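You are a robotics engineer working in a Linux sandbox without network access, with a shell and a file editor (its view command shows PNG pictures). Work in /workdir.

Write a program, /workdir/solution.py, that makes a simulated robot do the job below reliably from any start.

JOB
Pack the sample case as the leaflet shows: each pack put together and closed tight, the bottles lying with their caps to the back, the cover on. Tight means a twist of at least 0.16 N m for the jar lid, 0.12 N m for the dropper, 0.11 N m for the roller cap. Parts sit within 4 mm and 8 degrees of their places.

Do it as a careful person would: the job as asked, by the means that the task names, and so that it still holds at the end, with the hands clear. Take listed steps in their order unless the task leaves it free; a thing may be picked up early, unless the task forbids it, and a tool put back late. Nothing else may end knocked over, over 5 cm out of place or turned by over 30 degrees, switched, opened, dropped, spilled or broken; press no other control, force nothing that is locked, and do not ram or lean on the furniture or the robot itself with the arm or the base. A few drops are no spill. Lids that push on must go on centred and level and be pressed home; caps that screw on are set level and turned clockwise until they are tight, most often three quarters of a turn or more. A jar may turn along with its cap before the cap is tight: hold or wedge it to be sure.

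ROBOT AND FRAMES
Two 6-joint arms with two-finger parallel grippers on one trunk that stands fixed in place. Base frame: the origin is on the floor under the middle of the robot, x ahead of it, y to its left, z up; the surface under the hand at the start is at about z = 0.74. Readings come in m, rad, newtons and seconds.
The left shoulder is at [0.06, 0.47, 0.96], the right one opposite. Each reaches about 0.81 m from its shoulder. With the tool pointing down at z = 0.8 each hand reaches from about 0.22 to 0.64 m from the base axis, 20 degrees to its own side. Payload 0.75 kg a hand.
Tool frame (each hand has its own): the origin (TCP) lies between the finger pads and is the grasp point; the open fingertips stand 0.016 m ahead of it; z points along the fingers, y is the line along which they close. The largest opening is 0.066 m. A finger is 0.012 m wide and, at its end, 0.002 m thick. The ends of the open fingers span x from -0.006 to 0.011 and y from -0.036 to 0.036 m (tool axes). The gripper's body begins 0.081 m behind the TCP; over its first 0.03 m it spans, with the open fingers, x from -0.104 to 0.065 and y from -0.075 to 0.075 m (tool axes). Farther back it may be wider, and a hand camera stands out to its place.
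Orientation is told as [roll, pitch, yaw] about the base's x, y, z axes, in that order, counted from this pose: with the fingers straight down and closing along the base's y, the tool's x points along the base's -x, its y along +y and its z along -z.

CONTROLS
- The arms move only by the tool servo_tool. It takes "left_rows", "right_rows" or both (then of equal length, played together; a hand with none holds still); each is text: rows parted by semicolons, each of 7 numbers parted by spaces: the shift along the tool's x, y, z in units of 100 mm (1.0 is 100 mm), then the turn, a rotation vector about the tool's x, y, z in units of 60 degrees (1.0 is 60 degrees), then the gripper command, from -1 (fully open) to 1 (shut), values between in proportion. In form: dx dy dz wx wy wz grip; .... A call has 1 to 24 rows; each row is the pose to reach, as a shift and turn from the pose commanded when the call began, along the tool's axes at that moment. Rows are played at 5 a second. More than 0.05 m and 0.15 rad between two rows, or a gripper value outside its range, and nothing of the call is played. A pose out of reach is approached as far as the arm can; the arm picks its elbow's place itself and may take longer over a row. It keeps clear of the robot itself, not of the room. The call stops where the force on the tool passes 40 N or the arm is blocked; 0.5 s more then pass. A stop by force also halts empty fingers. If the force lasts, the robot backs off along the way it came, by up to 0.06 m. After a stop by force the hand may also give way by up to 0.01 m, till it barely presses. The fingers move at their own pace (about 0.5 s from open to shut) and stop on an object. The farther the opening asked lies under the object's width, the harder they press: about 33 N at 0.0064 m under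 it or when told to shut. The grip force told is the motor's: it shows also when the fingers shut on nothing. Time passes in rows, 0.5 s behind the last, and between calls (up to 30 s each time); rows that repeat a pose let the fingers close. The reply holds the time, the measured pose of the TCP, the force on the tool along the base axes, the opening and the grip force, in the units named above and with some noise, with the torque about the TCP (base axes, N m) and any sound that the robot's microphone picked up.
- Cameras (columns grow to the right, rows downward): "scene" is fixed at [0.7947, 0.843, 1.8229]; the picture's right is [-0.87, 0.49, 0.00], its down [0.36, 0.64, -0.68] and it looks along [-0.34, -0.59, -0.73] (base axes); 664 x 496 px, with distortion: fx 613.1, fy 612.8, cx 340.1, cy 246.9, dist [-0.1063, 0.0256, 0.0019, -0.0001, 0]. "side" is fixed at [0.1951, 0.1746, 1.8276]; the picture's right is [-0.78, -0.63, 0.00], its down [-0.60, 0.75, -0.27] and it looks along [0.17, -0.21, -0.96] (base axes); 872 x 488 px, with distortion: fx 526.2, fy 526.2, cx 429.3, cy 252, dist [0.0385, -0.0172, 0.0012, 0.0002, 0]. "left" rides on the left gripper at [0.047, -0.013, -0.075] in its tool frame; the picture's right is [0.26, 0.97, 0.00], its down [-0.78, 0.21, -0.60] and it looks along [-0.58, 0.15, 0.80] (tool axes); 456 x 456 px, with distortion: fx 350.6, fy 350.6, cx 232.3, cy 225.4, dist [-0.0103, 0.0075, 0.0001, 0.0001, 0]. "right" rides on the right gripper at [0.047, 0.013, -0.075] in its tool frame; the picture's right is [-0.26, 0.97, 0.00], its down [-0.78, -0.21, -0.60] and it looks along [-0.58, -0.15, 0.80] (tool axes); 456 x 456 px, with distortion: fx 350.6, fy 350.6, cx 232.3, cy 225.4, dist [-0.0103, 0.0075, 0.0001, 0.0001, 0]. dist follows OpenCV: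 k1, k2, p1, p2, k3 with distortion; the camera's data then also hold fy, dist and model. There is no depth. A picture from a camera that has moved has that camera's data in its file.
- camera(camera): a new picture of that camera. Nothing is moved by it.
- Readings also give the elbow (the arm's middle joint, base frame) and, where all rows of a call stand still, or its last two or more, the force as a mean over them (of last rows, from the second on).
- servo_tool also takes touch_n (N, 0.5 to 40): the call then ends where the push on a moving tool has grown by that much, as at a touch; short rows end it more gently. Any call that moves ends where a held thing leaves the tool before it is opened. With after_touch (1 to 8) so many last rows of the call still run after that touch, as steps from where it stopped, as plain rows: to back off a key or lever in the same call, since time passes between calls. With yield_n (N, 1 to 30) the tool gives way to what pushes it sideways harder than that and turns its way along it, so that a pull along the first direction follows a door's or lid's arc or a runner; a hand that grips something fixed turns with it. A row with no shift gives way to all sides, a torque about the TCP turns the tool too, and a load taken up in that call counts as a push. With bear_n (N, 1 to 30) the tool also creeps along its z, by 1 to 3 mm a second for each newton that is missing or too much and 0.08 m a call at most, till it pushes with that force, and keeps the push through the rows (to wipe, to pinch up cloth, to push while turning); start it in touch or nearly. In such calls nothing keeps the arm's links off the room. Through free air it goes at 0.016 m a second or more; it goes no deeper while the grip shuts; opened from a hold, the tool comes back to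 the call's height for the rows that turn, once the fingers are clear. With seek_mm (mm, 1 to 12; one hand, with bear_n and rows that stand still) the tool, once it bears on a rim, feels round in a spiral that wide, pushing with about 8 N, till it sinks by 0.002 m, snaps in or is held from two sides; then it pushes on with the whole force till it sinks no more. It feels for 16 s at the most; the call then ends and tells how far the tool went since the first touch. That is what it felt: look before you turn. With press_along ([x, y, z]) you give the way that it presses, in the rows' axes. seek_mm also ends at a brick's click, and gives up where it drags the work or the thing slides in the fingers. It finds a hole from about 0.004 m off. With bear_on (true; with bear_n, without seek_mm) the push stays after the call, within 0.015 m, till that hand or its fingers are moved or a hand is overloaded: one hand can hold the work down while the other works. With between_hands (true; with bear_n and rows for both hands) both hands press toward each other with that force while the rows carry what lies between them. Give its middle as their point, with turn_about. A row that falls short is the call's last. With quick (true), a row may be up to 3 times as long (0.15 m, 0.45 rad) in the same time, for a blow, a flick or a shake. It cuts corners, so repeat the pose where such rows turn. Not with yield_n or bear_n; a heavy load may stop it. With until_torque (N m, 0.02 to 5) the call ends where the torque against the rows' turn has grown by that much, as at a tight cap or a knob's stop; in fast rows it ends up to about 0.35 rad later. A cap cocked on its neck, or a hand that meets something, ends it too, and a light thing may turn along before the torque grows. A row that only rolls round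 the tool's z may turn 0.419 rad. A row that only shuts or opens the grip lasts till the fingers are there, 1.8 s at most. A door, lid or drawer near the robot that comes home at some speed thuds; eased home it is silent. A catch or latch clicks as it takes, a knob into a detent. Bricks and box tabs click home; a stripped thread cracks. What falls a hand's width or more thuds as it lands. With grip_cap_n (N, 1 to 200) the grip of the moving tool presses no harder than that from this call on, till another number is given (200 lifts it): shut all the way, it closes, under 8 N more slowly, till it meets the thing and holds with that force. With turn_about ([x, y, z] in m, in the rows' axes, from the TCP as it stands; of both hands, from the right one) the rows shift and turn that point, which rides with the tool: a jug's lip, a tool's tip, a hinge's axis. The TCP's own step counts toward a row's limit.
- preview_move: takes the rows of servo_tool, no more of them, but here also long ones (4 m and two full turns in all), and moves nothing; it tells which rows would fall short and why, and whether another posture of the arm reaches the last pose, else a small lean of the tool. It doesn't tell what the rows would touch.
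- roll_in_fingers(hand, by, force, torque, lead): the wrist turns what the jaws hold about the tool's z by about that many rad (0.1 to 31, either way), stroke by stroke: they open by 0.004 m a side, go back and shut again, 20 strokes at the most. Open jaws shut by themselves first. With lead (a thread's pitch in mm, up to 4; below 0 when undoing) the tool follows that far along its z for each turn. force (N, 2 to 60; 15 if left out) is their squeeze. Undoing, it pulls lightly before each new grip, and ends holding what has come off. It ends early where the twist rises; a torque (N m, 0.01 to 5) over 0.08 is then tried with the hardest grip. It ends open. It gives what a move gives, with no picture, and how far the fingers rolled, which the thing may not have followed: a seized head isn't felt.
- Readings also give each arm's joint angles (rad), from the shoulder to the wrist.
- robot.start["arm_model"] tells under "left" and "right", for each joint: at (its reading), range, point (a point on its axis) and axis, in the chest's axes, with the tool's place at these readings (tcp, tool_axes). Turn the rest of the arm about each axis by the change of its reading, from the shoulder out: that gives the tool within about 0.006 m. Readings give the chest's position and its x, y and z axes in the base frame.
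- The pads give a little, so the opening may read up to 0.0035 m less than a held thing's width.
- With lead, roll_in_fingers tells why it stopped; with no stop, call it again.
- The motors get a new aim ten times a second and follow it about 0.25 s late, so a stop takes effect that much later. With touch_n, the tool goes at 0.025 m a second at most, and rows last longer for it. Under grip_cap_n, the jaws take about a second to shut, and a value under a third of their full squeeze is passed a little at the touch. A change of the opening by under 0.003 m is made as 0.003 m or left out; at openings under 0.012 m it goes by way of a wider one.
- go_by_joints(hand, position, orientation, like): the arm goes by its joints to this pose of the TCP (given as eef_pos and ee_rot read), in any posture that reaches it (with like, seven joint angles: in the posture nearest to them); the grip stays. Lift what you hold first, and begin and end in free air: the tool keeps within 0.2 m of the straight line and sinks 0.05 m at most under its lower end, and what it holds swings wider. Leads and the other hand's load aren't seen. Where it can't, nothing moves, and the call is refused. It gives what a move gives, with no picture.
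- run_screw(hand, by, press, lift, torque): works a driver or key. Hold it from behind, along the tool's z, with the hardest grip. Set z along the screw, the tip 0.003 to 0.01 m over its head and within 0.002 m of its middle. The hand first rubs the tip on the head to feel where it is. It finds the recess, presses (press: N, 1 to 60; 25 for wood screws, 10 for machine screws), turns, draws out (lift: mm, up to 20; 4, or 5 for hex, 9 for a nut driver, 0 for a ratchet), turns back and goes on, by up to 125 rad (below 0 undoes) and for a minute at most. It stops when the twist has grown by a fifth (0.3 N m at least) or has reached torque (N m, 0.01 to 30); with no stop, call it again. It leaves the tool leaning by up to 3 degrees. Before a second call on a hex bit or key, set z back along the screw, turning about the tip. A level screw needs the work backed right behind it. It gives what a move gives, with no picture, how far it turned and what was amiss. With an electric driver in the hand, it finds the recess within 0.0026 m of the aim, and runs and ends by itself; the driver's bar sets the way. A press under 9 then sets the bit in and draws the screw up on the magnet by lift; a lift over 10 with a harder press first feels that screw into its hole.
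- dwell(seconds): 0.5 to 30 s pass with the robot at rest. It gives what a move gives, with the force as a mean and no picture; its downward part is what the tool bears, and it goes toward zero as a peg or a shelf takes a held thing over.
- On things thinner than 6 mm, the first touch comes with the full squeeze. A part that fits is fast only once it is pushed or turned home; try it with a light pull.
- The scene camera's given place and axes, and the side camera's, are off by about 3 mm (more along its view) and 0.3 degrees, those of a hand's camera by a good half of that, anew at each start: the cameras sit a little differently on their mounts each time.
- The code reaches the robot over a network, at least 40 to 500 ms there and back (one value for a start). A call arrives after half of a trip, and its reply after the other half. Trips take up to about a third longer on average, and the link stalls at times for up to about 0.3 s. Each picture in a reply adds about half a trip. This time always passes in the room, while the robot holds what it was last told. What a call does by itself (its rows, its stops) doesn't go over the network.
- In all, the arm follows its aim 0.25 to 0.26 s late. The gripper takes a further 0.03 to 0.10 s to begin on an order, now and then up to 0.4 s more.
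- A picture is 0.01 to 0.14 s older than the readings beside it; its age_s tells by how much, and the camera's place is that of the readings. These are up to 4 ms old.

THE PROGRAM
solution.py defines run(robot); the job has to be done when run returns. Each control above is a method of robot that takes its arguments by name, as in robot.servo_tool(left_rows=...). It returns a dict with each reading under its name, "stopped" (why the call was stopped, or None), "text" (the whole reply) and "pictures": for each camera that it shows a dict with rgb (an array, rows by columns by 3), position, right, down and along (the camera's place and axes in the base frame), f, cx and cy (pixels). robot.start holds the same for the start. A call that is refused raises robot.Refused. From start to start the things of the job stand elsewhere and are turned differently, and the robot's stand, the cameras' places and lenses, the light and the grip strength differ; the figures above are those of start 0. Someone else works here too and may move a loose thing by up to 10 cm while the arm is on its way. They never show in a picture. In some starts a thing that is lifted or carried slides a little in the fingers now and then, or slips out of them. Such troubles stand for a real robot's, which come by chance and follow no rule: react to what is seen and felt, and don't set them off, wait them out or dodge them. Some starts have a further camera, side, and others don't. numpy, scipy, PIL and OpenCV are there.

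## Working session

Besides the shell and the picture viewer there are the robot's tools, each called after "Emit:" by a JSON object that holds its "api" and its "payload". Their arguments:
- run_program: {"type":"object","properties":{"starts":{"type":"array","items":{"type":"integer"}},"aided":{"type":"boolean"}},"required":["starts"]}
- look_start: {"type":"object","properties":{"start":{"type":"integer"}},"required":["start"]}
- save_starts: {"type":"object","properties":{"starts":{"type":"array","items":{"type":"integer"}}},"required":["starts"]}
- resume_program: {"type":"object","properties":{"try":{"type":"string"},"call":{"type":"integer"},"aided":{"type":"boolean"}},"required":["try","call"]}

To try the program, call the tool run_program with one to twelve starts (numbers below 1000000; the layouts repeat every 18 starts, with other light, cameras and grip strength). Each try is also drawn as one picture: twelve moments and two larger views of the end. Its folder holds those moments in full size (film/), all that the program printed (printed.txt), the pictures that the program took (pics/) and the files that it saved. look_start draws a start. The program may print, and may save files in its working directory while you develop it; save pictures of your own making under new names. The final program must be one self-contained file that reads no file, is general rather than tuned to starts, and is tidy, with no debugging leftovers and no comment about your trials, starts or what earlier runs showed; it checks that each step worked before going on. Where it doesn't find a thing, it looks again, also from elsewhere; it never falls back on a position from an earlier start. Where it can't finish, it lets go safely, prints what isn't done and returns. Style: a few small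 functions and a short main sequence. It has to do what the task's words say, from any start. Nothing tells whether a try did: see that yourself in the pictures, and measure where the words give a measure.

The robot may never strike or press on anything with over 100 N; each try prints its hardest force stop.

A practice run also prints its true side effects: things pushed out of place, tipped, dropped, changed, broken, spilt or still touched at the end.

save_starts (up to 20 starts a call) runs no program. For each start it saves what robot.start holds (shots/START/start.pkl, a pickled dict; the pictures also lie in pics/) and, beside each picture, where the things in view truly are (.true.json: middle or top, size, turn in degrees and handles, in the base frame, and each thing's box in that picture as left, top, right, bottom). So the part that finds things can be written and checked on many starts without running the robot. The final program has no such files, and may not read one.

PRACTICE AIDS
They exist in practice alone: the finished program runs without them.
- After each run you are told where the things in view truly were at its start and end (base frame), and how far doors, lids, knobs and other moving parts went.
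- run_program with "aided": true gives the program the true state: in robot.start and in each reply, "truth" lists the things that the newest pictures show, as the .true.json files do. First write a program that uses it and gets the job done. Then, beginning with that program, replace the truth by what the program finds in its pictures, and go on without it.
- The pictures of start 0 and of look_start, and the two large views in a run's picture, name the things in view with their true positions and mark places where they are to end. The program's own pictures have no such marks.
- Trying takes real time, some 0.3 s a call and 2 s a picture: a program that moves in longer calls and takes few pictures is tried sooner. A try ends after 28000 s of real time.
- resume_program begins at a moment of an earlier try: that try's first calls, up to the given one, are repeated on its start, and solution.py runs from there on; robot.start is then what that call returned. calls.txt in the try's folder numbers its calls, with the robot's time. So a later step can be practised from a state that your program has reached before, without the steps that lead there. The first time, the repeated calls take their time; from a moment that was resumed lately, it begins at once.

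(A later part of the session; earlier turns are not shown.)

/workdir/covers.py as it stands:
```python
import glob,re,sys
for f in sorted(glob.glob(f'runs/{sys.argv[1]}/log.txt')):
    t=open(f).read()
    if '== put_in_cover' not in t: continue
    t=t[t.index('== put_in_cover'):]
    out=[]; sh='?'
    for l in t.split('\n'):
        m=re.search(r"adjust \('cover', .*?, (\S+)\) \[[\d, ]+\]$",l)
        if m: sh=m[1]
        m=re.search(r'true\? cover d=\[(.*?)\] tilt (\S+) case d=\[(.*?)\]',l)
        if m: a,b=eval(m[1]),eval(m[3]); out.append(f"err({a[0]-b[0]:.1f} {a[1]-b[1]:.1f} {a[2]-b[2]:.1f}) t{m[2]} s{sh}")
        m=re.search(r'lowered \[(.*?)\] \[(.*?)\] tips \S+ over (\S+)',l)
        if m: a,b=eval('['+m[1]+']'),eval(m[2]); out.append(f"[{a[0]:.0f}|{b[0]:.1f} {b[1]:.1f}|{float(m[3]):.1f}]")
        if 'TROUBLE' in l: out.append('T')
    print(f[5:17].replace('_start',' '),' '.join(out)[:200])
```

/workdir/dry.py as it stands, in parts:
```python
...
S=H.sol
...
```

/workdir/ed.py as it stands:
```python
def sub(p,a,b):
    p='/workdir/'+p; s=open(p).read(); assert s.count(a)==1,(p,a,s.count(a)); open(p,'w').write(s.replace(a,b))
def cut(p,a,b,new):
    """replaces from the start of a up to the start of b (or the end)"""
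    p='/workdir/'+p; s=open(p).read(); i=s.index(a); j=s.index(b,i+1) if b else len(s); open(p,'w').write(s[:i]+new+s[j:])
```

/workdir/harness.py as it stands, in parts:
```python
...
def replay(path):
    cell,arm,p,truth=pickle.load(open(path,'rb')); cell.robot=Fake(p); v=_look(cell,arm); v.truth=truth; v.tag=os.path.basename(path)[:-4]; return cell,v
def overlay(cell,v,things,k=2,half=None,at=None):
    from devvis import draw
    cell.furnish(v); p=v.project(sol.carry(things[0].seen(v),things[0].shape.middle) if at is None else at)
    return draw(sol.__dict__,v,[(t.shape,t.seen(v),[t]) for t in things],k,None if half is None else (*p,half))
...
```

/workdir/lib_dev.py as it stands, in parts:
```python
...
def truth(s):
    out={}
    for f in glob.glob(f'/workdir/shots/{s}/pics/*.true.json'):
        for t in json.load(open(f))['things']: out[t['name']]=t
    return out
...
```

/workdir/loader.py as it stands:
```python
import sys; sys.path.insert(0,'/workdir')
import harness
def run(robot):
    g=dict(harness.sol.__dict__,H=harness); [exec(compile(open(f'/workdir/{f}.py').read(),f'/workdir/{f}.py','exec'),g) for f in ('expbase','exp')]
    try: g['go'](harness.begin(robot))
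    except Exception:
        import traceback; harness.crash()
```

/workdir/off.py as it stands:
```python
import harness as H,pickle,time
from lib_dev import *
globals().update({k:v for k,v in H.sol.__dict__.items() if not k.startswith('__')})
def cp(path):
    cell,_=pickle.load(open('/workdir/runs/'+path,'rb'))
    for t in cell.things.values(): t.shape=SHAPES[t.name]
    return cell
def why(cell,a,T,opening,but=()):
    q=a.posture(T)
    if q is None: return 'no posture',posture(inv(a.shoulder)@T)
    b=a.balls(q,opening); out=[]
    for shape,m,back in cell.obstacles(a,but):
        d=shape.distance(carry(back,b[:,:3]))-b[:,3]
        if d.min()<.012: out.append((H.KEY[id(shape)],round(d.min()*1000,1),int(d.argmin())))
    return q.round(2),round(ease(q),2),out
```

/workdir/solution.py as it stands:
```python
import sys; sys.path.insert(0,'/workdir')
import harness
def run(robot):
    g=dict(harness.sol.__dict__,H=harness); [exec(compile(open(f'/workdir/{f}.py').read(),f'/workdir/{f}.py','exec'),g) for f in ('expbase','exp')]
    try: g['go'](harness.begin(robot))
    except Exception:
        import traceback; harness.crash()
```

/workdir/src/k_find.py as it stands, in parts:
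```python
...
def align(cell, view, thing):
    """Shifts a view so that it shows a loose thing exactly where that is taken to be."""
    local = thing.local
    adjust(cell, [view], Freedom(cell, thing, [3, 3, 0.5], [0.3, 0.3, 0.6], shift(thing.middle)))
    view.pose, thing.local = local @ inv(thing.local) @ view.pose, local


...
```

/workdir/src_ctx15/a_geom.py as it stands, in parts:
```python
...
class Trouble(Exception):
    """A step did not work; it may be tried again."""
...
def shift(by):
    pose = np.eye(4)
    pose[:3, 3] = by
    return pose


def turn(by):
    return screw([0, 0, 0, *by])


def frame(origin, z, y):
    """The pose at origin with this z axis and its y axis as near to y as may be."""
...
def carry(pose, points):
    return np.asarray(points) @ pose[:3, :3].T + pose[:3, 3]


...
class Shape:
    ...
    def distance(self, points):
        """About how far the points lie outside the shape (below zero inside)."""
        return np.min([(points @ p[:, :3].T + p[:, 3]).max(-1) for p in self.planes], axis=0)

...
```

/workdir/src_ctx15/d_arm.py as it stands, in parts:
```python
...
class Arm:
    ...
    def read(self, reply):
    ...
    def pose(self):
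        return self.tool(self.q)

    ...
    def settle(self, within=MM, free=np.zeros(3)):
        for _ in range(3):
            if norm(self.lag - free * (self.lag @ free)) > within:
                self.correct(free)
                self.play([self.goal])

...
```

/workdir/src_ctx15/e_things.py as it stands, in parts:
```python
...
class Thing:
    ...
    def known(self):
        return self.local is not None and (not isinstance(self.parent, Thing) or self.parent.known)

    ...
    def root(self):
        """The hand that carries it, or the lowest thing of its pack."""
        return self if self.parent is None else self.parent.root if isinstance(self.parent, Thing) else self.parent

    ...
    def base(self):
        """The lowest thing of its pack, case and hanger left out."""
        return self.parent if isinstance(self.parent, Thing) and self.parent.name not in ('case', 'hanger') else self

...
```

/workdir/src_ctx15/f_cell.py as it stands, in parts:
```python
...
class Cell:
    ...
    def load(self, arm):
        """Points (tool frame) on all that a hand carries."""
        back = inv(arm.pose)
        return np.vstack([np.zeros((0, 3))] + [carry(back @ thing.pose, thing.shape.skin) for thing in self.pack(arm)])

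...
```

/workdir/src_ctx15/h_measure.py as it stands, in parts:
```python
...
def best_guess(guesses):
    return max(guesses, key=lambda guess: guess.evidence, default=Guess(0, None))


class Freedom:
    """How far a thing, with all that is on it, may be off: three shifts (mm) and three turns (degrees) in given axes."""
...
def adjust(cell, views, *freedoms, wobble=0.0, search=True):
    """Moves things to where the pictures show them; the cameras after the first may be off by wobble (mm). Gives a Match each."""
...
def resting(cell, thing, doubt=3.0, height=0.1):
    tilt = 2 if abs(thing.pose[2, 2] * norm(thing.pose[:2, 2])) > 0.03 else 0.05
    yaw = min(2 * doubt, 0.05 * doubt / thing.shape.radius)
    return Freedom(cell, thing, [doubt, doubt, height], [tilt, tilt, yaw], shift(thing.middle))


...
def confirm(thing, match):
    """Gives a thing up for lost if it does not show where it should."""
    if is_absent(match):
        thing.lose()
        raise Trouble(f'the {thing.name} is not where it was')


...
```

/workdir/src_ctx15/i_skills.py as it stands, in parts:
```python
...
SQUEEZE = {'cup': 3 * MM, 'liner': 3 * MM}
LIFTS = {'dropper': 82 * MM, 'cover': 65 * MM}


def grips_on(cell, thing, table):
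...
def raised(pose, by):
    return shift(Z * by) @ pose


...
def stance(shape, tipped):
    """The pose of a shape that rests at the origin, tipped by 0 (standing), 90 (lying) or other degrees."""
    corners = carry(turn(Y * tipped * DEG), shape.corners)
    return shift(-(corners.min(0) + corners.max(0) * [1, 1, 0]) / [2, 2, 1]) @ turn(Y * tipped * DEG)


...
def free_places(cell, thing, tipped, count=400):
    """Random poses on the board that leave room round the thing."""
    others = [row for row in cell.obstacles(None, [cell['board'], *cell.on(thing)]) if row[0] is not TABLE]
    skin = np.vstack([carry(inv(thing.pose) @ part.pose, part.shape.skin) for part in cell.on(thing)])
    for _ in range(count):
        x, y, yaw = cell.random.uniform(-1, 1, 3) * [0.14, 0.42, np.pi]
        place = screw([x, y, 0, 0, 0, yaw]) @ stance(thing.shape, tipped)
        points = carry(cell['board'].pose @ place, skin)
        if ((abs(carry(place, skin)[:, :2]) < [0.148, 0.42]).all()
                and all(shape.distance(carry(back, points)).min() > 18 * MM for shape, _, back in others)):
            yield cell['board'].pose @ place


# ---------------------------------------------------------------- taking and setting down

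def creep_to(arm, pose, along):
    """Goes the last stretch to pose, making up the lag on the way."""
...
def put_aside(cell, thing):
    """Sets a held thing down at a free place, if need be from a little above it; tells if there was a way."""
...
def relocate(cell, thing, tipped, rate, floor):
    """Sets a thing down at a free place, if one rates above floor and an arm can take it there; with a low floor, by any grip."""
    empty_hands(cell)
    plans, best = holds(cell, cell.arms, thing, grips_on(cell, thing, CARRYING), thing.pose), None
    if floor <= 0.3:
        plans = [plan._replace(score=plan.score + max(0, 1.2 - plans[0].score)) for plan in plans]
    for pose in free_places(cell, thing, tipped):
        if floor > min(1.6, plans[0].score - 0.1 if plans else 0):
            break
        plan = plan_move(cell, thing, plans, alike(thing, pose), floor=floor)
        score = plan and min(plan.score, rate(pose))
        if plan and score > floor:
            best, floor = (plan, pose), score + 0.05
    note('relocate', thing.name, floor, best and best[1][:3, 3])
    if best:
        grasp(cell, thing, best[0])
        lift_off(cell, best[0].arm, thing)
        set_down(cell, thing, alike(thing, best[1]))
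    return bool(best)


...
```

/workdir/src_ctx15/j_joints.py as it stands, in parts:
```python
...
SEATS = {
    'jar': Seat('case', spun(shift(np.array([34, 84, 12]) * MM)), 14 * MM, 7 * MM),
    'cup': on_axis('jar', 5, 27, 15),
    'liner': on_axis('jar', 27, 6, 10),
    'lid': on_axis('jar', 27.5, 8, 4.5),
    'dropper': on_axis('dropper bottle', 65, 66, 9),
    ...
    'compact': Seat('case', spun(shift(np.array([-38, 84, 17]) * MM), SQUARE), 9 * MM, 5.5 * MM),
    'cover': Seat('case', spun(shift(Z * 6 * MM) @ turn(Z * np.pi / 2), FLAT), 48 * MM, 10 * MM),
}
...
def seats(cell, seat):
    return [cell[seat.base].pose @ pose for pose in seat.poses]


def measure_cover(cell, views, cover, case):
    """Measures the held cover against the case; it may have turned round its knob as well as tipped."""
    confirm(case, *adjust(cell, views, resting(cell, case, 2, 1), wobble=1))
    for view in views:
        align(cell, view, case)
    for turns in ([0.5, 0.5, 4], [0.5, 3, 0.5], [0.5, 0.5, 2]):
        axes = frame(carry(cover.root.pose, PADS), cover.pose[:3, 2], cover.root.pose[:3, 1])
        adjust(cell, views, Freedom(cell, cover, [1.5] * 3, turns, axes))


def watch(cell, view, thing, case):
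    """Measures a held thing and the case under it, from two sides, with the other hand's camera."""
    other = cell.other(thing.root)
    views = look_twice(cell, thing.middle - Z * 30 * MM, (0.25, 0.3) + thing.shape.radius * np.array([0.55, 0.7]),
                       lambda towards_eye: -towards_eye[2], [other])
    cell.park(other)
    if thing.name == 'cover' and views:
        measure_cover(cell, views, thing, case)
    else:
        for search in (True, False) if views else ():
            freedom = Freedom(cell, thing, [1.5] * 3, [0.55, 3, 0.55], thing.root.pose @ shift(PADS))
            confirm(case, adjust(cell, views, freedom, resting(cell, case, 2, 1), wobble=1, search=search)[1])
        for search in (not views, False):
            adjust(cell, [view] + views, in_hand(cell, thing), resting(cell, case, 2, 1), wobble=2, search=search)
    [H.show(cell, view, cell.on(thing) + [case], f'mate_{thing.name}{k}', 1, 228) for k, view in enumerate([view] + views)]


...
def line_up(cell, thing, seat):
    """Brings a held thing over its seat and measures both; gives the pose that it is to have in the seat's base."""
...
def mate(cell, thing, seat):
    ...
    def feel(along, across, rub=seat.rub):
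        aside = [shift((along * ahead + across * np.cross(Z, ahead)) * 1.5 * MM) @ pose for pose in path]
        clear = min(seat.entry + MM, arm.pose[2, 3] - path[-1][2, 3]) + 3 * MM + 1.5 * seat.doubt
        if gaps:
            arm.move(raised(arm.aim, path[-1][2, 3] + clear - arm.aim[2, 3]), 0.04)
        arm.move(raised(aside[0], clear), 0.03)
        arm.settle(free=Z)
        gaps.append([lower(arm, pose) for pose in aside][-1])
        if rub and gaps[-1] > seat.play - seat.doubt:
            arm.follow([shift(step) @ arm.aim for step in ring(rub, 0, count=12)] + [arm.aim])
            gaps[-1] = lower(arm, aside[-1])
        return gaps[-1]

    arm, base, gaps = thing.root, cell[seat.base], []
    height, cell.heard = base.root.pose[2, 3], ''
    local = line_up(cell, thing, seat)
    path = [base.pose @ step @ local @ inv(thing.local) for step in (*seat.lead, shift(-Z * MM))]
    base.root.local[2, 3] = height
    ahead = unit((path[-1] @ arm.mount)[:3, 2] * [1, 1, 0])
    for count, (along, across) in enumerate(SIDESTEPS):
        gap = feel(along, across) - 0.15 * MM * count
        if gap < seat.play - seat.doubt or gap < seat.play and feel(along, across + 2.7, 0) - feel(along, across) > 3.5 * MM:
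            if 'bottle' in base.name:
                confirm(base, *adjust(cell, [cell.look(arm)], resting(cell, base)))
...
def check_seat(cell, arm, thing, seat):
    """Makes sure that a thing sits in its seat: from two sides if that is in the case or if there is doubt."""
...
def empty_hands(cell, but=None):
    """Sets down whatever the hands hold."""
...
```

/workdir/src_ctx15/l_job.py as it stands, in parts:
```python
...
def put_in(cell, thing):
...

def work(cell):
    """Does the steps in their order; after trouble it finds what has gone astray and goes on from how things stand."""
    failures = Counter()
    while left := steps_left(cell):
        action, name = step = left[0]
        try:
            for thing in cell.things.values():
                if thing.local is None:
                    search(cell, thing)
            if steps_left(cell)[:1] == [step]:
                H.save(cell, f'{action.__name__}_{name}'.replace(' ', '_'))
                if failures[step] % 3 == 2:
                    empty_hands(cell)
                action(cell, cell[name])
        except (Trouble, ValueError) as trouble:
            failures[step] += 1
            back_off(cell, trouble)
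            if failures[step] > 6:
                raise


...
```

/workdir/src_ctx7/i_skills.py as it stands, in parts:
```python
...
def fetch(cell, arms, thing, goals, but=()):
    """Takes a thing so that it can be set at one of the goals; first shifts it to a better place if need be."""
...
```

```bash
cd /workdir; ls runs/060_start252/looks | tail -22 | tr '\n' ' '; cat > tcov3.py <<'EOF'
import harness as H,glob,sys,numpy as np,time,pickle,cv2
s=H.sol
d='runs/060_start252/looks/'
c0,v0=H.replay(d+sys.argv[1]+'.pkl'); cell,v1=H.replay(d+sys.argv[2]+'.pkl')
v0.arm=cell.left if v0.arm.name=='left' else cell.right
v0.hands={(cell.left if h.name=='left' else cell.right):p for h,p in v0.hands.items()}
views=[v0,v1]; cover,case=cell['cover'],cell['case']
print({k:(np.round(v,4) if k=='centre' else v) for k,v in v1.truth['cover'].items() if k in('centre','yaw','tilt')},v1.truth['case']['centre'],v1.truth['case'].get('yaw'))
s.confirm(case,*s.adjust(cell,views,s.resting(cell,case,2,1),wobble=1))
for v in views: s.align(cell,v,case)
start=cover.local
for seq in ([([1.5]*3,[0.5,0.5,4]),([1.5]*3,[0.5,3,0.5]),([1.5]*3,[0.5,0.5,2])],[([0.9]*3,[0.5,3,6]),([1.5]*3,[0.5,0.5,2])],[([0.9]*3,[3,3,0.5]),([1.5]*3,[0.5,0.5,4])]):
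    cover.local=start; t0=time.time()
    for sh,turns in seq:
        axes=s.frame(s.carry(cover.root.pose,s.PADS),cover.pose[:3,2],cover.root.pose[:3,1])
        m,=s.adjust(cell,views,s.Freedom(cell,cover,sh,turns,axes))
    print(m,(cover.middle-v1.truth['cover']['centre'])*1000,time.time()-t0)
cover.local=start
cv2.imwrite('view/a.png',np.hstack([H.overlay(cell,v,[cover],1.5) for v in views])[...,::-1])
EOF
python3 tcov3.py 1404 1407 2>&1 | tail -22 | cut -c1-200
```

```text
1292.pkl 1296.pkl 1299.pkl 1303.pkl 1400.pkl 1403.pkl 1406.pkl 1436.pkl 1439.pkl 1442.pkl 1446.pkl 1449.pkl 1452.pkl 1459.pkl 1463.pkl 1468.pkl 1475.pkl 1478.pkl 1481.pkl 1484.pkl 1507.pkl 1510.pkl Traceback (most recent call last):
  File "/workdir/tcov3.py", line 4, in <module>
    c0,v0=H.replay(d+sys.argv[1]+'.pkl'); cell,v1=H.replay(d+sys.argv[2]+'.pkl')
          ~~~~~~~~^^^^^^^^^^^^^^^^^^^^^^
  File "/workdir/harness.py", line 84, in replay
    cell,arm,p,truth=pickle.load(open(path,'rb')); cell.robot=Fake(p); v=_look(cell,arm); v.truth=truth; v.tag=os.path.basename(path)[:-4]; return cell,v
                                 ~~~~^^^^^^^^^^^
FileNotFoundError: [Errno 2] No such file or directory: 'runs/060_start252/looks/1404.pkl'
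```

```bash
cd /workdir; python3 tcov3.py 1403 1406 2>&1 | tail -22 | cut -c1-200
```

```text
{'centre': array([0.535, 0.033, 0.852]), 'yaw': -95.0, 'tilt': 2} [0.556, 0.016, 0.763] -88.0
[0 0s cpu2]   adjust ('case', [7.9, -1.8, -0.2, 0.0, -0.0, 1.5], 0.37) [394, 17, 9, 7, 58, 34, 21, 14, 4, 18, 59, 23, 62, 426, 4, 2, 0, 58, 51, 30, 15, 0, 22, 59, 19, 91]
[0 0s cpu2]   adjust ('case', [0.4, -0.1, -0.1, -0.1, -0.2, 0.0], 0.46) [407, 1, 0, 0, 62, 27, 22, 20, 0, 19, 54, 18, 60]
[0 0s cpu2]   adjust ('case', [0.8, -0.2, -0.2, 0.1, -0.0, 0.2], 0.39) [469, 1, 0, 0, 63, 43, 26, 21, 0, 18, 56, 13, 91]
[0 0s cpu3]   adjust ('cover', [2.8, 5.9, -2.3, 0.1, -0.3, -4.8], 0.2) [215, 221]
[0 0s cpu4]   adjust ('cover', [0.5, 2.0, 0.9, -0.0, 0.2, 0.1], 0.21) [205, 225]
[0 0s cpu4]   adjust ('cover', [-0.4, 1.1, 0.5, -0.0, 0.1, -0.3], 0.22) [210, 223]
Match(share=np.float64(0.21911389776031862), count=np.float64(433.0)) [ -6.99837826 -13.16400395  -3.15524058] 1.896686315536499
[0 0s cpu9]   adjust ('cover', [0.3, -0.1, -0.2, -0.2, -4.3, -11.4], 0.15) [210, 217]
[0 0s cpu10]   adjust ('cover', [3.9, 3.7, -1.4, -0.0, 0.1, 5.0], 0.17) [215, 209]
Match(share=np.float64(0.16638590636214348), count=np.float64(424.0)) [-3.66761093 -7.34203027 -3.35892642] 5.981799364089966
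[0 0s cpu13]   adjust ('cover', [0.6, 0.6, -0.5, 1.5, -4.6, 0.2], 0.13) [226, 202]
[0 0s cpu13]   adjust ('cover', [3.2, 3.8, -1.1, 0.1, 0.1, -4.2], 0.15) [215, 205]
Match(share=np.float64(0.15299522406296906), count=np.float64(420.0)) [-5.16676564 -8.45219471 -3.17120408] 3.538041114807129
```

View /workdir/view/a.png

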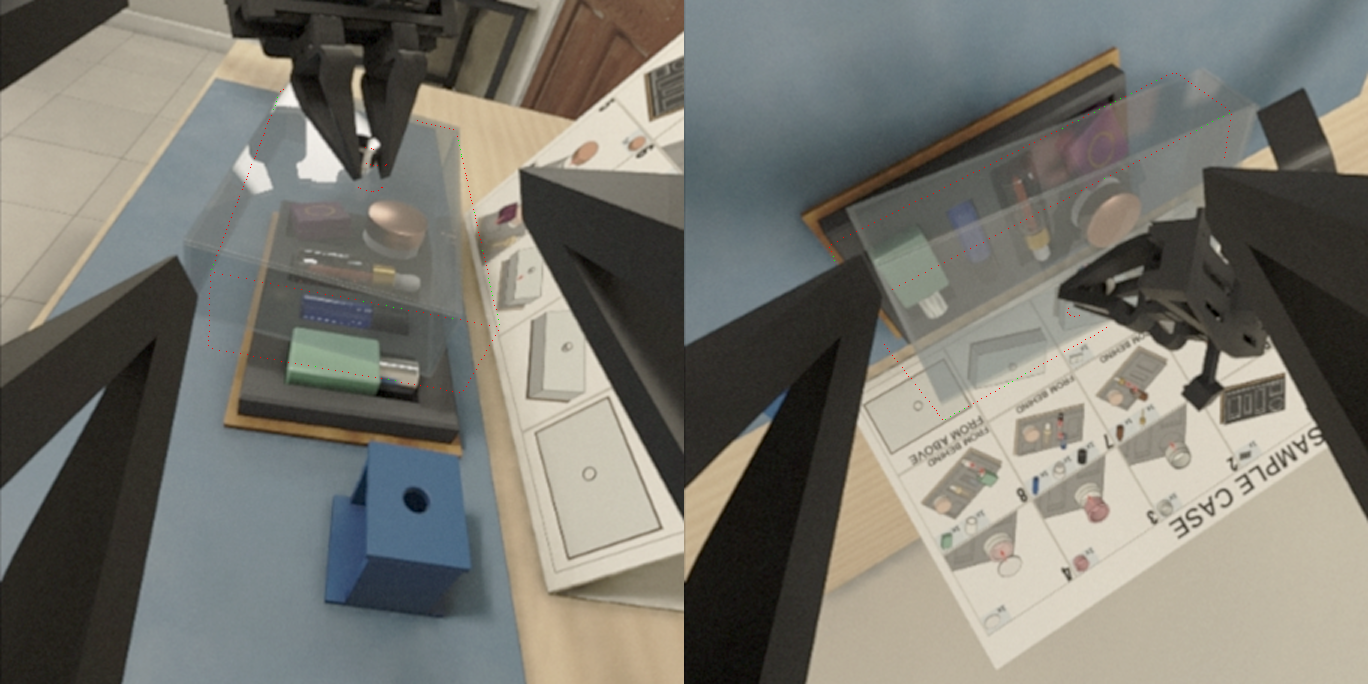

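```bash
cd /workdir; python3 - <<'EOF'
s=open('tcov3.py').read()
a=s.index('for seq in'); b=s.index('    cover.local=start; t0')
s=s[:a]+"for seq in ([([9,0.5,2],[0.5,0.5,4]),([1.5]*3,[0.5,3,0.5]),([1.5]*3,[0.5,0.5,2])],):\n"+s[b:]
s=s.replace("cover.local=start\ncv2","cv2")
open('tcov3.py','w').write(s)
EOF
python3 tcov3.py 1403 1406 2>&1 | tail -4 | cut -c1-200; python3 tcov3.py 1299 1303 2>&1 | tail -4 | cut -c1-200;  python3 tcov3.py 1481 1484 2>&1 | tail -4 | cut -c1-200; grep -n "def agreement" -A22 src/c_vision.py
```

```text
[0 0s cpu3]   adjust ('cover', [15.3, 0.3, 0.4, 0.2, 0.2, -5.2], 0.35) [194, 227]
[0 0s cpu4]   adjust ('cover', [0.3, 0.3, 0.3, -0.1, 0.4, -0.0], 0.36) [193, 229]
[0 0s cpu4]   adjust ('cover', [0.0, 0.1, 0.2, -0.1, 0.0, -0.0], 0.36) [193, 226]
Match(share=np.float64(0.36121706435104867), count=np.float64(419.0)) [-5.87551803  1.7360778  -1.36997892] 1.821582555770874
[0 0s cpu3]   adjust ('cover', [0.9, -0.4, -0.3, -0.1, 0.2, -0.2], 0.47) [239, 308]
[0 0s cpu4]   adjust ('cover', [0.1, -0.2, -0.1, -0.0, 0.1, -0.0], 0.48) [236, 305]
[0 0s cpu4]   adjust ('cover', [0.0, -0.0, -0.0, -0.0, -0.0, -0.0], 0.48) [236, 304]
Match(share=np.float64(0.4798890731235879), count=np.float64(540.0)) [-5.1415676   1.19872649 -0.22729397] 2.377305269241333
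[0 0s cpu3]   adjust ('cover', [-0.3, -0.1, -0.8, 0.5, -0.0, 1.2], 0.4) [195, 207]
[0 0s cpu4]   adjust ('cover', [0.8, -0.2, -2.9, 0.1, 2.6, -0.5], 0.31) [205, 207]
[0 0s cpu4]   adjust ('cover', [0.0, -0.3, -0.4, 0.2, 0.1, -0.2], 0.34) [206, 207]
Match(share=np.float64(0.33865258836937845), count=np.float64(413.0)) [-6.42963076  1.96623915 -3.17986816] 2.6502132415771484
75:    def agreement(self, outline, poses, blur):
76-        """For each pose, the sum over the outline of how clearly the picture has an edge along it (0 to 1 each)."""
77-        points = outline[0] @ np.swapaxes(poses[..., :3, :3], -1, -2) + poses[..., None, :3, 3]
78-        first = poses.reshape(-1, 4, 4)[poses.size // 32]
79-        u, v = self.normals(carry(first, outline[0]), outline[1] @ first[:3, :3].T).T
80-        return np.tensordot(sample(self.flow(blur), self.project(points)), np.c_[u * u - v * v, 2 * u * v] / 1000)
81-
82-    def edges(self, outline, pose, reach):
83-        """How far (pixels) the picture's edges lie off the outline, their weights, the rates by a step of pose,
84-        and how many points match, less those that do so only because they all run one way."""
85-        points = carry(pose, outline[0])
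86-        normals = self.normals(points, outline[1] @ pose[:3, :3].T)
87-        steps = np.arange(-np.ceil(reach) - 1, np.ceil(reach) + 2)
88-        across = self.project(points)[:, None] + steps[:, None] * normals[:, None]
89-        aside = (normals[:, ::-1] * [1, -1])[:, None]
90-        xx, xy, yy, faint = np.moveaxis(sum(sample(self.tensor(), across + k * aside) for k in (-1, 0, 1)) / 3, -1, 0)
91-        u, v = normals.T[..., None]
92-        power = np.maximum(u * u * xx + 2 * u * v * xy + v * v * yy, 1e-6)
93-        clearness = np.maximum(2 * power - xx - yy, 0) / (xx + yy + faint + 1e-6)
94-        before, peak, after = (np.log(power)[:, k:len(steps) - 2 + k] for k in range(3))
95-        offsets = steps[1:-1] + (after - before) / np.maximum(2 * (2 * peak - before - after), 1e-6)
96-        weights = clearness[:, 1:-1] ** 2 * np.exp(-2 * (offsets / reach) ** 2) * ((peak > before) & (peak >= after))
97-        best = np.arange(len(points)), weights.argmax(1)
```

```bash
cd /workdir; python3 covers.py '05[4-9]*' 2>&1 | cut -c1-110 | awk '{print}' | sort -t's' -k2 | head -8; python3 covers.py '05[4-9]*' 2>&1 | awk 'length>60' | cut -c1-200; python3 covers.py '05[4-9]*' | wc -l
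```

```text
059 237 err(0.4 -0.3 -1.6) t3/2 s0.34 [5|0.1 1.1|0.7]
059 230 err(1.0 0.2 -1.2) t2/0 s0.36 [3|-0.4 -1.2|1.4]
055 127 err(0.7 -1.7 -2.9) t1/1 s0.37 err(0.7 -1.7 -2.9) t1/1 s0.37 [4|-0.2 0.4|-1.2]
059 224 err(2.2 -0.7 -2.2) t0/0 s0.38 [4|0.0 0.3|1.6]
058 211 err(-0.4 0.6 -0.9) t2/0 s0.38 [5|-0.4 -0.5|0.2]
058 219 err(0.2 0.1 -4.1) t4/4 s0.39 [4|-1.3 -0.8|0.1]
059 225 err(0.5 -0.3 -2.0) t1/0 s0.4 [4|-0.2 0.5|1.4]
056 202 err(1.6 -0.2 -1.6) t1/0 s0.4 [5|-0.8 0.7|1.1]
055 127 err(0.7 -1.7 -2.9) t1/1 s0.37 err(0.7 -1.7 -2.9) t1/1 s0.37 [4|-0.2 0.4|-1.2]
055 129 err(1.8 2.1 -4.2) t1/1 s0.47 err(1.8 2.1 -4.2) t1/1 s0.47 [4|-0.8 -2.7|-0.0]
055 132 err(1.3 -0.2 -0.5) t1/0 s0.45 err(1.3 -0.2 -0.5) t1/0 s0.45 [4|-0.9 0.1|1.0]
055 133 err(0.8 -0.2 0.6) t0/1 s0.45 err(0.8 -0.2 0.6) t0/1 s0.45 [4|-0.0 0.2|1.6]
055 135 err(0.6 0.2 -0.6) t1/0 s0.41 err(0.6 0.2 -0.6) t1/0 s0.41 [0|-1.1 -1.6|0.9]
055 136 err(1.3 -0.7 -1.6) t1/0 s0.46 err(1.3 -0.7 -1.6) t1/0 s0.46 [6|0.2 -0.1|0.3]
055 137 err(0.4 4.4 -1.8) t3/4 s0.45 err(0.4 4.4 -1.8) t3/4 s0.45 [4|0.1 4.8|15.4] [1|-2.4 1.1|15.2] [-4|0.6 1.1|15.8] [2|-0.7 1.2|15.3] [2|-1.5 0.4|14.5] [1|0.5 0.6|15.3] [2|-1.5 1.6|14.2] [1|0.1 0.8
055 138 err(-1.2 -1.5 -0.8) t1/1 s0.43 err(-1.2 -1.5 -0.8) t1/1 s0.43 [5|0.6 -0.9|-0.1]
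055 139 err(1.3 -0.1 -1.2) t2/1 s0.48 err(1.3 -0.1 -1.2) t2/1 s0.48 [4|0.1 0.3|1.5]
055 141 err(1.3 -0.3 -2.0) t0/0 s0.45 err(1.3 -0.3 -2.0) t0/0 s0.45 [7|-0.4 -1.4|-0.3]
40
```

```bash
cd /workdir; python3 - <<'EOF'
from ed import *
cut('src/j_joints.py','def measure_cover(','def watch(','''def measure_cover(cell, views, cover, case):
    """Measures the held cover against the case; it may have turned round its knob, tipped and slid."""
    confirm(case, *adjust(cell, views, resting(cell, case, 2, 1), wobble=1))
    for view in views:
        align(cell, view, case)
    start, tries = cover.local, []
    for slide in (1.5, 9):
        cover.local = start
        for along, turns in ((slide, [0.5, 0.5, 4]), (1.5, [0.5, 3, 0.5]), (1.5, [0.5, 0.5, 2])):
            axes = frame(carry(cover.root.pose, PADS), cover.pose[:3, 2], cover.root.pose[:3, 1])
            match, = adjust(cell, views, Freedom(cell, cover, [along, 1.5, 1.5], turns, axes))
        tries.append(Guess(match.share - slide / 500, cover.local))
    best = best_guess(tries)
    cover.local = best.pose if best.evidence > 0.24 else start
    if best.evidence <= 0.24:
        raise Trouble('could not see how the cover hangs in the hand')


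''')
sub('src/j_joints.py',"FLAT), 48 * MM, 10 * MM),","FLAT), 22 * MM, 10 * MM),")
sub('src/j_joints.py',"""        clear = min(seat.entry + MM, arm.pose[2, 3] - path[-1][2, 3]) + 3 * MM + 1.5 * seat.doubt
""","""        clear = min(seat.entry + MM, arm.pose[2, 3] - path[-1][2, 3]) + spare
""")
sub('src/j_joints.py',"""        arm.settle(free=Z)
        gaps.append""","""        arm.settle(free=Z * (arm.lag[2] < 2.5 * MM))
        gaps.append""")
sub('src/j_joints.py',"""    height, cell.heard = base.root.pose[2, 3], ''
""","""    spare = max(3 * MM, thing.shape.radius / 16) + 1.5 * seat.doubt
    height, cell.heard = base.root.pose[2, 3], ''
""")
cut('src/i_skills.py',"""    for _ in range(count):
        x, y, yaw""","""

# ---------------------------------------------------------------- taking and setting down""","""    for yaw in cell.random.uniform(-np.pi, np.pi, count):
        place = turn(Z * yaw) @ stance(thing.shape, tipped)
        spread, limits = carry(place, skin), np.array([0.148, 0.42, 0])
        pose = cell['board'].pose @ shift(cell.random.uniform(-limits - spread.min(0), limits - spread.max(0)) * (1 - Z)) @ place
        if all(shape.distance(carry(back @ pose, skin)).min() > 18 * MM for shape, _, back in others):
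            yield pose
""")
sub('src/l_job.py',"""def work(cell):""",'''def check_packs(cell):
    """Takes the cover out of the way, if it can, and makes sure that it has not shifted a pack."""
    cover, case = cell['cover'], cell['case']
    if (put_aside(cell, cover) if cover.root in cell.arms
            else case.distance(cover.middle) > 0.07 or relocate(cell, cover, 0, lambda pose: 1.7, 0.3)):
        for pack in [thing for thing in cell.known() if thing.parent is case]:
            check_seat(cell, None, pack, SEATS[pack.name])


def work(cell):''')
sub('src/l_job.py',"""                    empty_hands(cell)
                action(""","""                    empty_hands(cell)
                if failures[step] and name == 'cover':
                    check_packs(cell)
                action(""")
EOF
python3 - <<'EOF'
import sys; sys.path.insert(0,'/workdir')
import harness as H, numpy as np
s=H.sol
print({n:round(sh.radius*1000) for n,sh in s.SHAPES.items()})
print(np.random.default_rng(0).uniform([0,1,0.0],[1,0,-1.0]))
EOF
cat dry.py | head -80
```

```text
{'case': 150, 'board': 468, 'leaflet': 266, 'hanger': 54, 'jar': 31, 'cup': 28, 'liner': 24, 'lid': 28, 'dropper bottle': 41, 'dropper': 47, 'roller bottle': 33, 'insert': 11, 'roller cap': 17, 'perfume bottle': 47, 'perfume cap': 18, 'compact': 33, 'cover': 150}
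"""dev: runs the planning of the whole job with a perfect make-believe robot"""
from off import *
S=H.sol
class Rob:
    Refused=KeyError
    def __init__(s,n): s.start=start(n)
def call(cell,control,**k): H.STATE['calls']+=1; cell.heard+='snap'; return {'stopped':None}
def play(arm,path,**o):
    arm.goal=arm.q=path[-1]; H.STATE['calls']+=1+len(path)//24; H.STATE['t']+=len(path)/5+1; arm.cell.heard+='snap'
    if arm.grip>arm.opening-.002 or not arm.holding: arm.opening=arm.grip; arm.holding=False
S.Arm.play=play; S.Cell.call=call
def look(cell,arm=None): H.STATE['calls']+=2; H.STATE['pics']+=1
S.Cell.look=look; S.adjust=lambda cell,views,*f,**k:[Match(.7,100)]*len(f); H.show=lambda *a,**k:None
S.review=S.watch=S.check_seat=S.shows_stem=lambda *a:None
def close_on(arm,thing,grip):
    S.creep_to(arm,thing.pose@grip.pose,arm.aim[:3,2]); arm.grip=0; arm.opening=grip.width; arm.holding=True; return True
S.close_on=close_on
def twist_tight(arm,giver,axis,twist): arm.follow(S.turning(arm.aim,axis,3)); return True
S.twist_tight=twist_tight
def layout(n,flip=0):
    cell=Cell(Rob(n)); T={H.NAMES.get(k,k):v for k,v in truth(n).items()}
    for name in cell.things:
        if name=='leaflet': continue
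        if name not in T: print('  not in truth',name); continue
        t=dict(T[name])
        if name=='perfume bottle' and t['tilt']<45: t['yaw']+=90
        if name in('perfume bottle','dropper bottle','perfume cap') and t['tilt']>45: t['yaw']-=90
        if n==12 and name=='perfume bottle': t['yaw']=0
        elif flip and t['tilt']>45: t['yaw']+=180
        cell[name].put(H.true_pose(t,name))
    cell['dropper'].put(cell['hanger'].pose@HANGING,cell['hanger'])
    f=[f for f in glob.glob('/workdir/runs/03[89]_start*/leaflet.npy') if int(f.split('start')[1].split('/')[0])%18==n]
    cell['leaflet'].put(np.load(f[0]))
    for a in cell.arms: a.q=a.goal=a.home
    return cell
if __name__=='__main__':
    import sys,io
    verbose='-v' in sys.argv
    for n in [int(a) for a in sys.argv[1:] if a.isdigit()]:
        for flip in (0,1) if '-f' in sys.argv else (0,):
            log=io.StringIO(); H.STATE.update(log=None if verbose else log,calls=0,t=0,pics=0); cell=layout(n,flip); t0=time.time(); res='OK'
            try: S.work(cell)
            except Trouble as e: res=f'FAIL {steps_left(cell)[0][1]}: {e}'
            L=log.getvalue().splitlines()
            print(n,flip,res,'calls',H.STATE['calls'],'cpu',round(time.time()-t0),'reloc',[' '.join(l.split('relocate ')[1].split('[')[0].split()) for l in L if 'relocate' in l],'low',[' '.join(l.split('grasp ')[1].split('[')[0].split()) for l in L if 'grasp' in l and float(l.rsplit('[',1)[0].split()[-1])<1.0],'meet',sum('meeting' in l for l in L),list(dict.fromkeys(l.split('TROUBLE')[1] for l in L if 'TROUBLE' in l)),flush=True)Traceback (most recent call last):
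  File "<stdin>", line 5, in <module>
  File "numpy/random/_generator.pyx", line 1112, in numpy.random._generator.Generator.uniform
  File "numpy/random/_common.pyx", line 619, in numpy.random._common.cont
  File "numpy/random/_common.pyx", line 524, in numpy.random._common.cont_broadcast_2
  File "numpy/random/_common.pyx", line 387, in numpy.random._common.check_array_constraint
ValueError: high - low < 0
```

```bash
cd /workdir; python3 - <<'EOF'
from ed import *
sub('src/i_skills.py',"""        spread, limits = carry(place, skin), np.array([0.148, 0.42, 0])
        pose = cell['board'].pose @ shift(cell.random.uniform(-limits - spread.min(0), limits - spread.max(0)) * (1 - Z)) @ place
""","""        low, high = -FREE_AREA - carry(place, skin).min(0), FREE_AREA - carry(place, skin).max(0)
        pose = cell['board'].pose @ shift((low + cell.random.random(3) * (high - low)) * (X + Y)) @ place
""")
sub('src/i_skills.py',"""LIFTS = {'dropper': 82 * MM, 'cover': 65 * MM}
""","""LIFTS = {'dropper': 82 * MM, 'cover': 65 * MM}
FREE_AREA = np.array([0.148, 0.42, 0])
""")
EOF
cat > tpacks.py <<'EOF'
from dry import *
import sys,io
for f in sorted(glob.glob('runs/060*/cp_*put_in_cover.pkl'))+sorted(glob.glob('runs/059*/cp_*put_in_cover.pkl')):
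    cell,_=pickle.load(open(f,'rb')); cover=cell['cover']
    if cover.root in cell.arms or not cover.known: continue
    log=io.StringIO(); H.STATE.update(log=log); t0=time.time()
    for a in cell.arms: a.q=a.goal
    seat=SEATS['cover']; res=[]
    try:
        S.fetch(cell,cell.arms,cover,seats(cell,seat),cell.on(cell['case'])); arm=cover.root
        S.line_up(cell,cover,seat)
        S.check_packs(cell); res.append(('held',arm.name,cover.root not in cell.arms,(inv(cell['board'].pose)@cover.pose)[:2,3].round(2).tolist()))
        if cover.root not in cell.arms:
            cover.put(raised(seats(cell,seat)[0],0.018)@turn(X*0.05))
            S.check_packs(cell); res.append(('on',(inv(cell['board'].pose)@cover.pose)[:2,3].round(2).tolist()))
            S.put_in(cell,cover); res.append('ok')
    except Trouble as e: res.append(str(e))
    print(f[5:17],res,round(time.time()-t0),flush=True)
EOF
timeout 550 python3 tpacks.py
```

```text
060_start250 [('held', 'left', True, [0.0, 0.29]), ('on', [0.0, 0.3]), 'ok'] 6
060_start251 [('held', 'left', True, [0.0, 0.27]), ('on', [-0.0, 0.27]), 'ok'] 6
060_start252 [('held', 'left', True, [0.0, 0.24]), ('on', [-0.02, 0.28]), 'ok'] 5
060_start252 [('held', 'left', True, [-0.0, 0.32]), ('on', [0.0, 0.26]), 'ok'] 4
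060_start253 [('held', 'left', True, [-0.0, 0.28]), ('on', [-0.0, 0.28]), 'ok'] 5
060_start254 [('held', 'left', True, [0.0, 0.23]), ('on', [0.0, 0.31]), 'ok'] 6
060_start255 [('held', 'left', True, [-0.03, 0.27]), ('on', [-0.05, -0.27]), 'ok'] 6
060_start256 [('held', 'left', True, [0.0, 0.3]), ('on', [-0.0, 0.24]), 'ok'] 5
060_start258 [('held', 'left', True, [0.0, 0.28]), ('on', [-0.0, 0.27]), 'ok'] 5
060_start259 [('held', 'left', True, [-0.01, 0.32]), ('on', [-0.0, 0.24]), 'ok'] 6
060_start260 [('held', 'left', True, [0.0, 0.24]), ('on', [-0.02, 0.28]), 'ok'] 6
059_start223 [('held', 'left', True, [-0.0, 0.27]), ('on', [0.01, 0.29]), 'ok'] 6
059_start224 [('held', 'left', True, [-0.06, 0.27]), ('on', [0.01, 0.23]), 'ok'] 6
059_start225 [('held', 'left', True, [0.0, 0.25]), ('on', [-0.02, 0.28]), 'ok'] 6
059_start226 [('held', 'left', True, [0.0, 0.27]), ('on', [0.01, -0.33]), 'ok'] 5
059_start230 [('held', 'left', True, [-0.0, 0.27]), ('on', [0.01, 0.28]), 'ok'] 5
059_start231 [('held', 'left', True, [0.01, 0.27]), ('on', [0.01, 0.3]), 'ok'] 5
059_start233 [('held', 'left', True, [-0.0, 0.24]), ('on', [-0.04, 0.27]), 'ok'] 5
059_start236 [('held', 'left', True, [-0.02, 0.28]), ('on', [-0.0, 0.24]), 'ok'] 6
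059_start237 [('held', 'left', True, [0.0, 0.24]), ('on', [-0.05, -0.28]), 'ok'] 5
```

```bash
cd /workdir; python3 build.py; (timeout 500 python3 dry.py 2 14 5 > dry_a.txt 2>&1 &); timeout 500 python3 dry.py 9 12 17 > dry_b.txt 2>&1; sleep 20; cat dry_a.txt dry_b.txt | cut -c1-250; cp loader.py solution.py
```

```text
used once: ['__getitem__']
2330 lines; over 130: 0 longest 130
2 0 OK calls 657 cpu 35 reloc ['dropper bottle 1.577', 'insert 1.416', 'roller cap 0.3 None', 'roller cap 0.3 None', 'roller bottle 1.597', 'roller cap 1.388', 'perfume bottle 0.3 None', 'perfume bottle 1.511', 'compact 1.633'] low [] meet 5 []
14 0 OK calls 548 cpu 25 reloc ['perfume bottle 0.3 None', 'perfume bottle 1.689'] low [] meet 5 []
5 0 OK calls 621 cpu 28 reloc ['roller bottle 1.25', 'roller cap 1.707', 'perfume bottle 0.3 None', 'perfume bottle 1.516', 'compact 1.614'] low [] meet 5 []
9 0 OK calls 568 cpu 37 reloc ['roller cap 1.826', 'perfume bottle 0.3 None', 'perfume bottle 1.514'] low [] meet 5 []
12 0 OK calls 626 cpu 30 reloc ['roller cap 1.746', 'perfume bottle 0.3 None', 'perfume bottle 1.114', 'perfume bottle 1.663', 'perfume bottle 0.3 None', 'perfume bottle 1.68', 'compact 1.8'] low [] meet 5 []
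17 0 OK calls 580 cpu 55 reloc ['liner 1.02', 'roller cap 1.629', 'perfume bottle 0.3 None', 'perfume bottle 1.678'] low ['liner left 0.97'] meet 5 []
```

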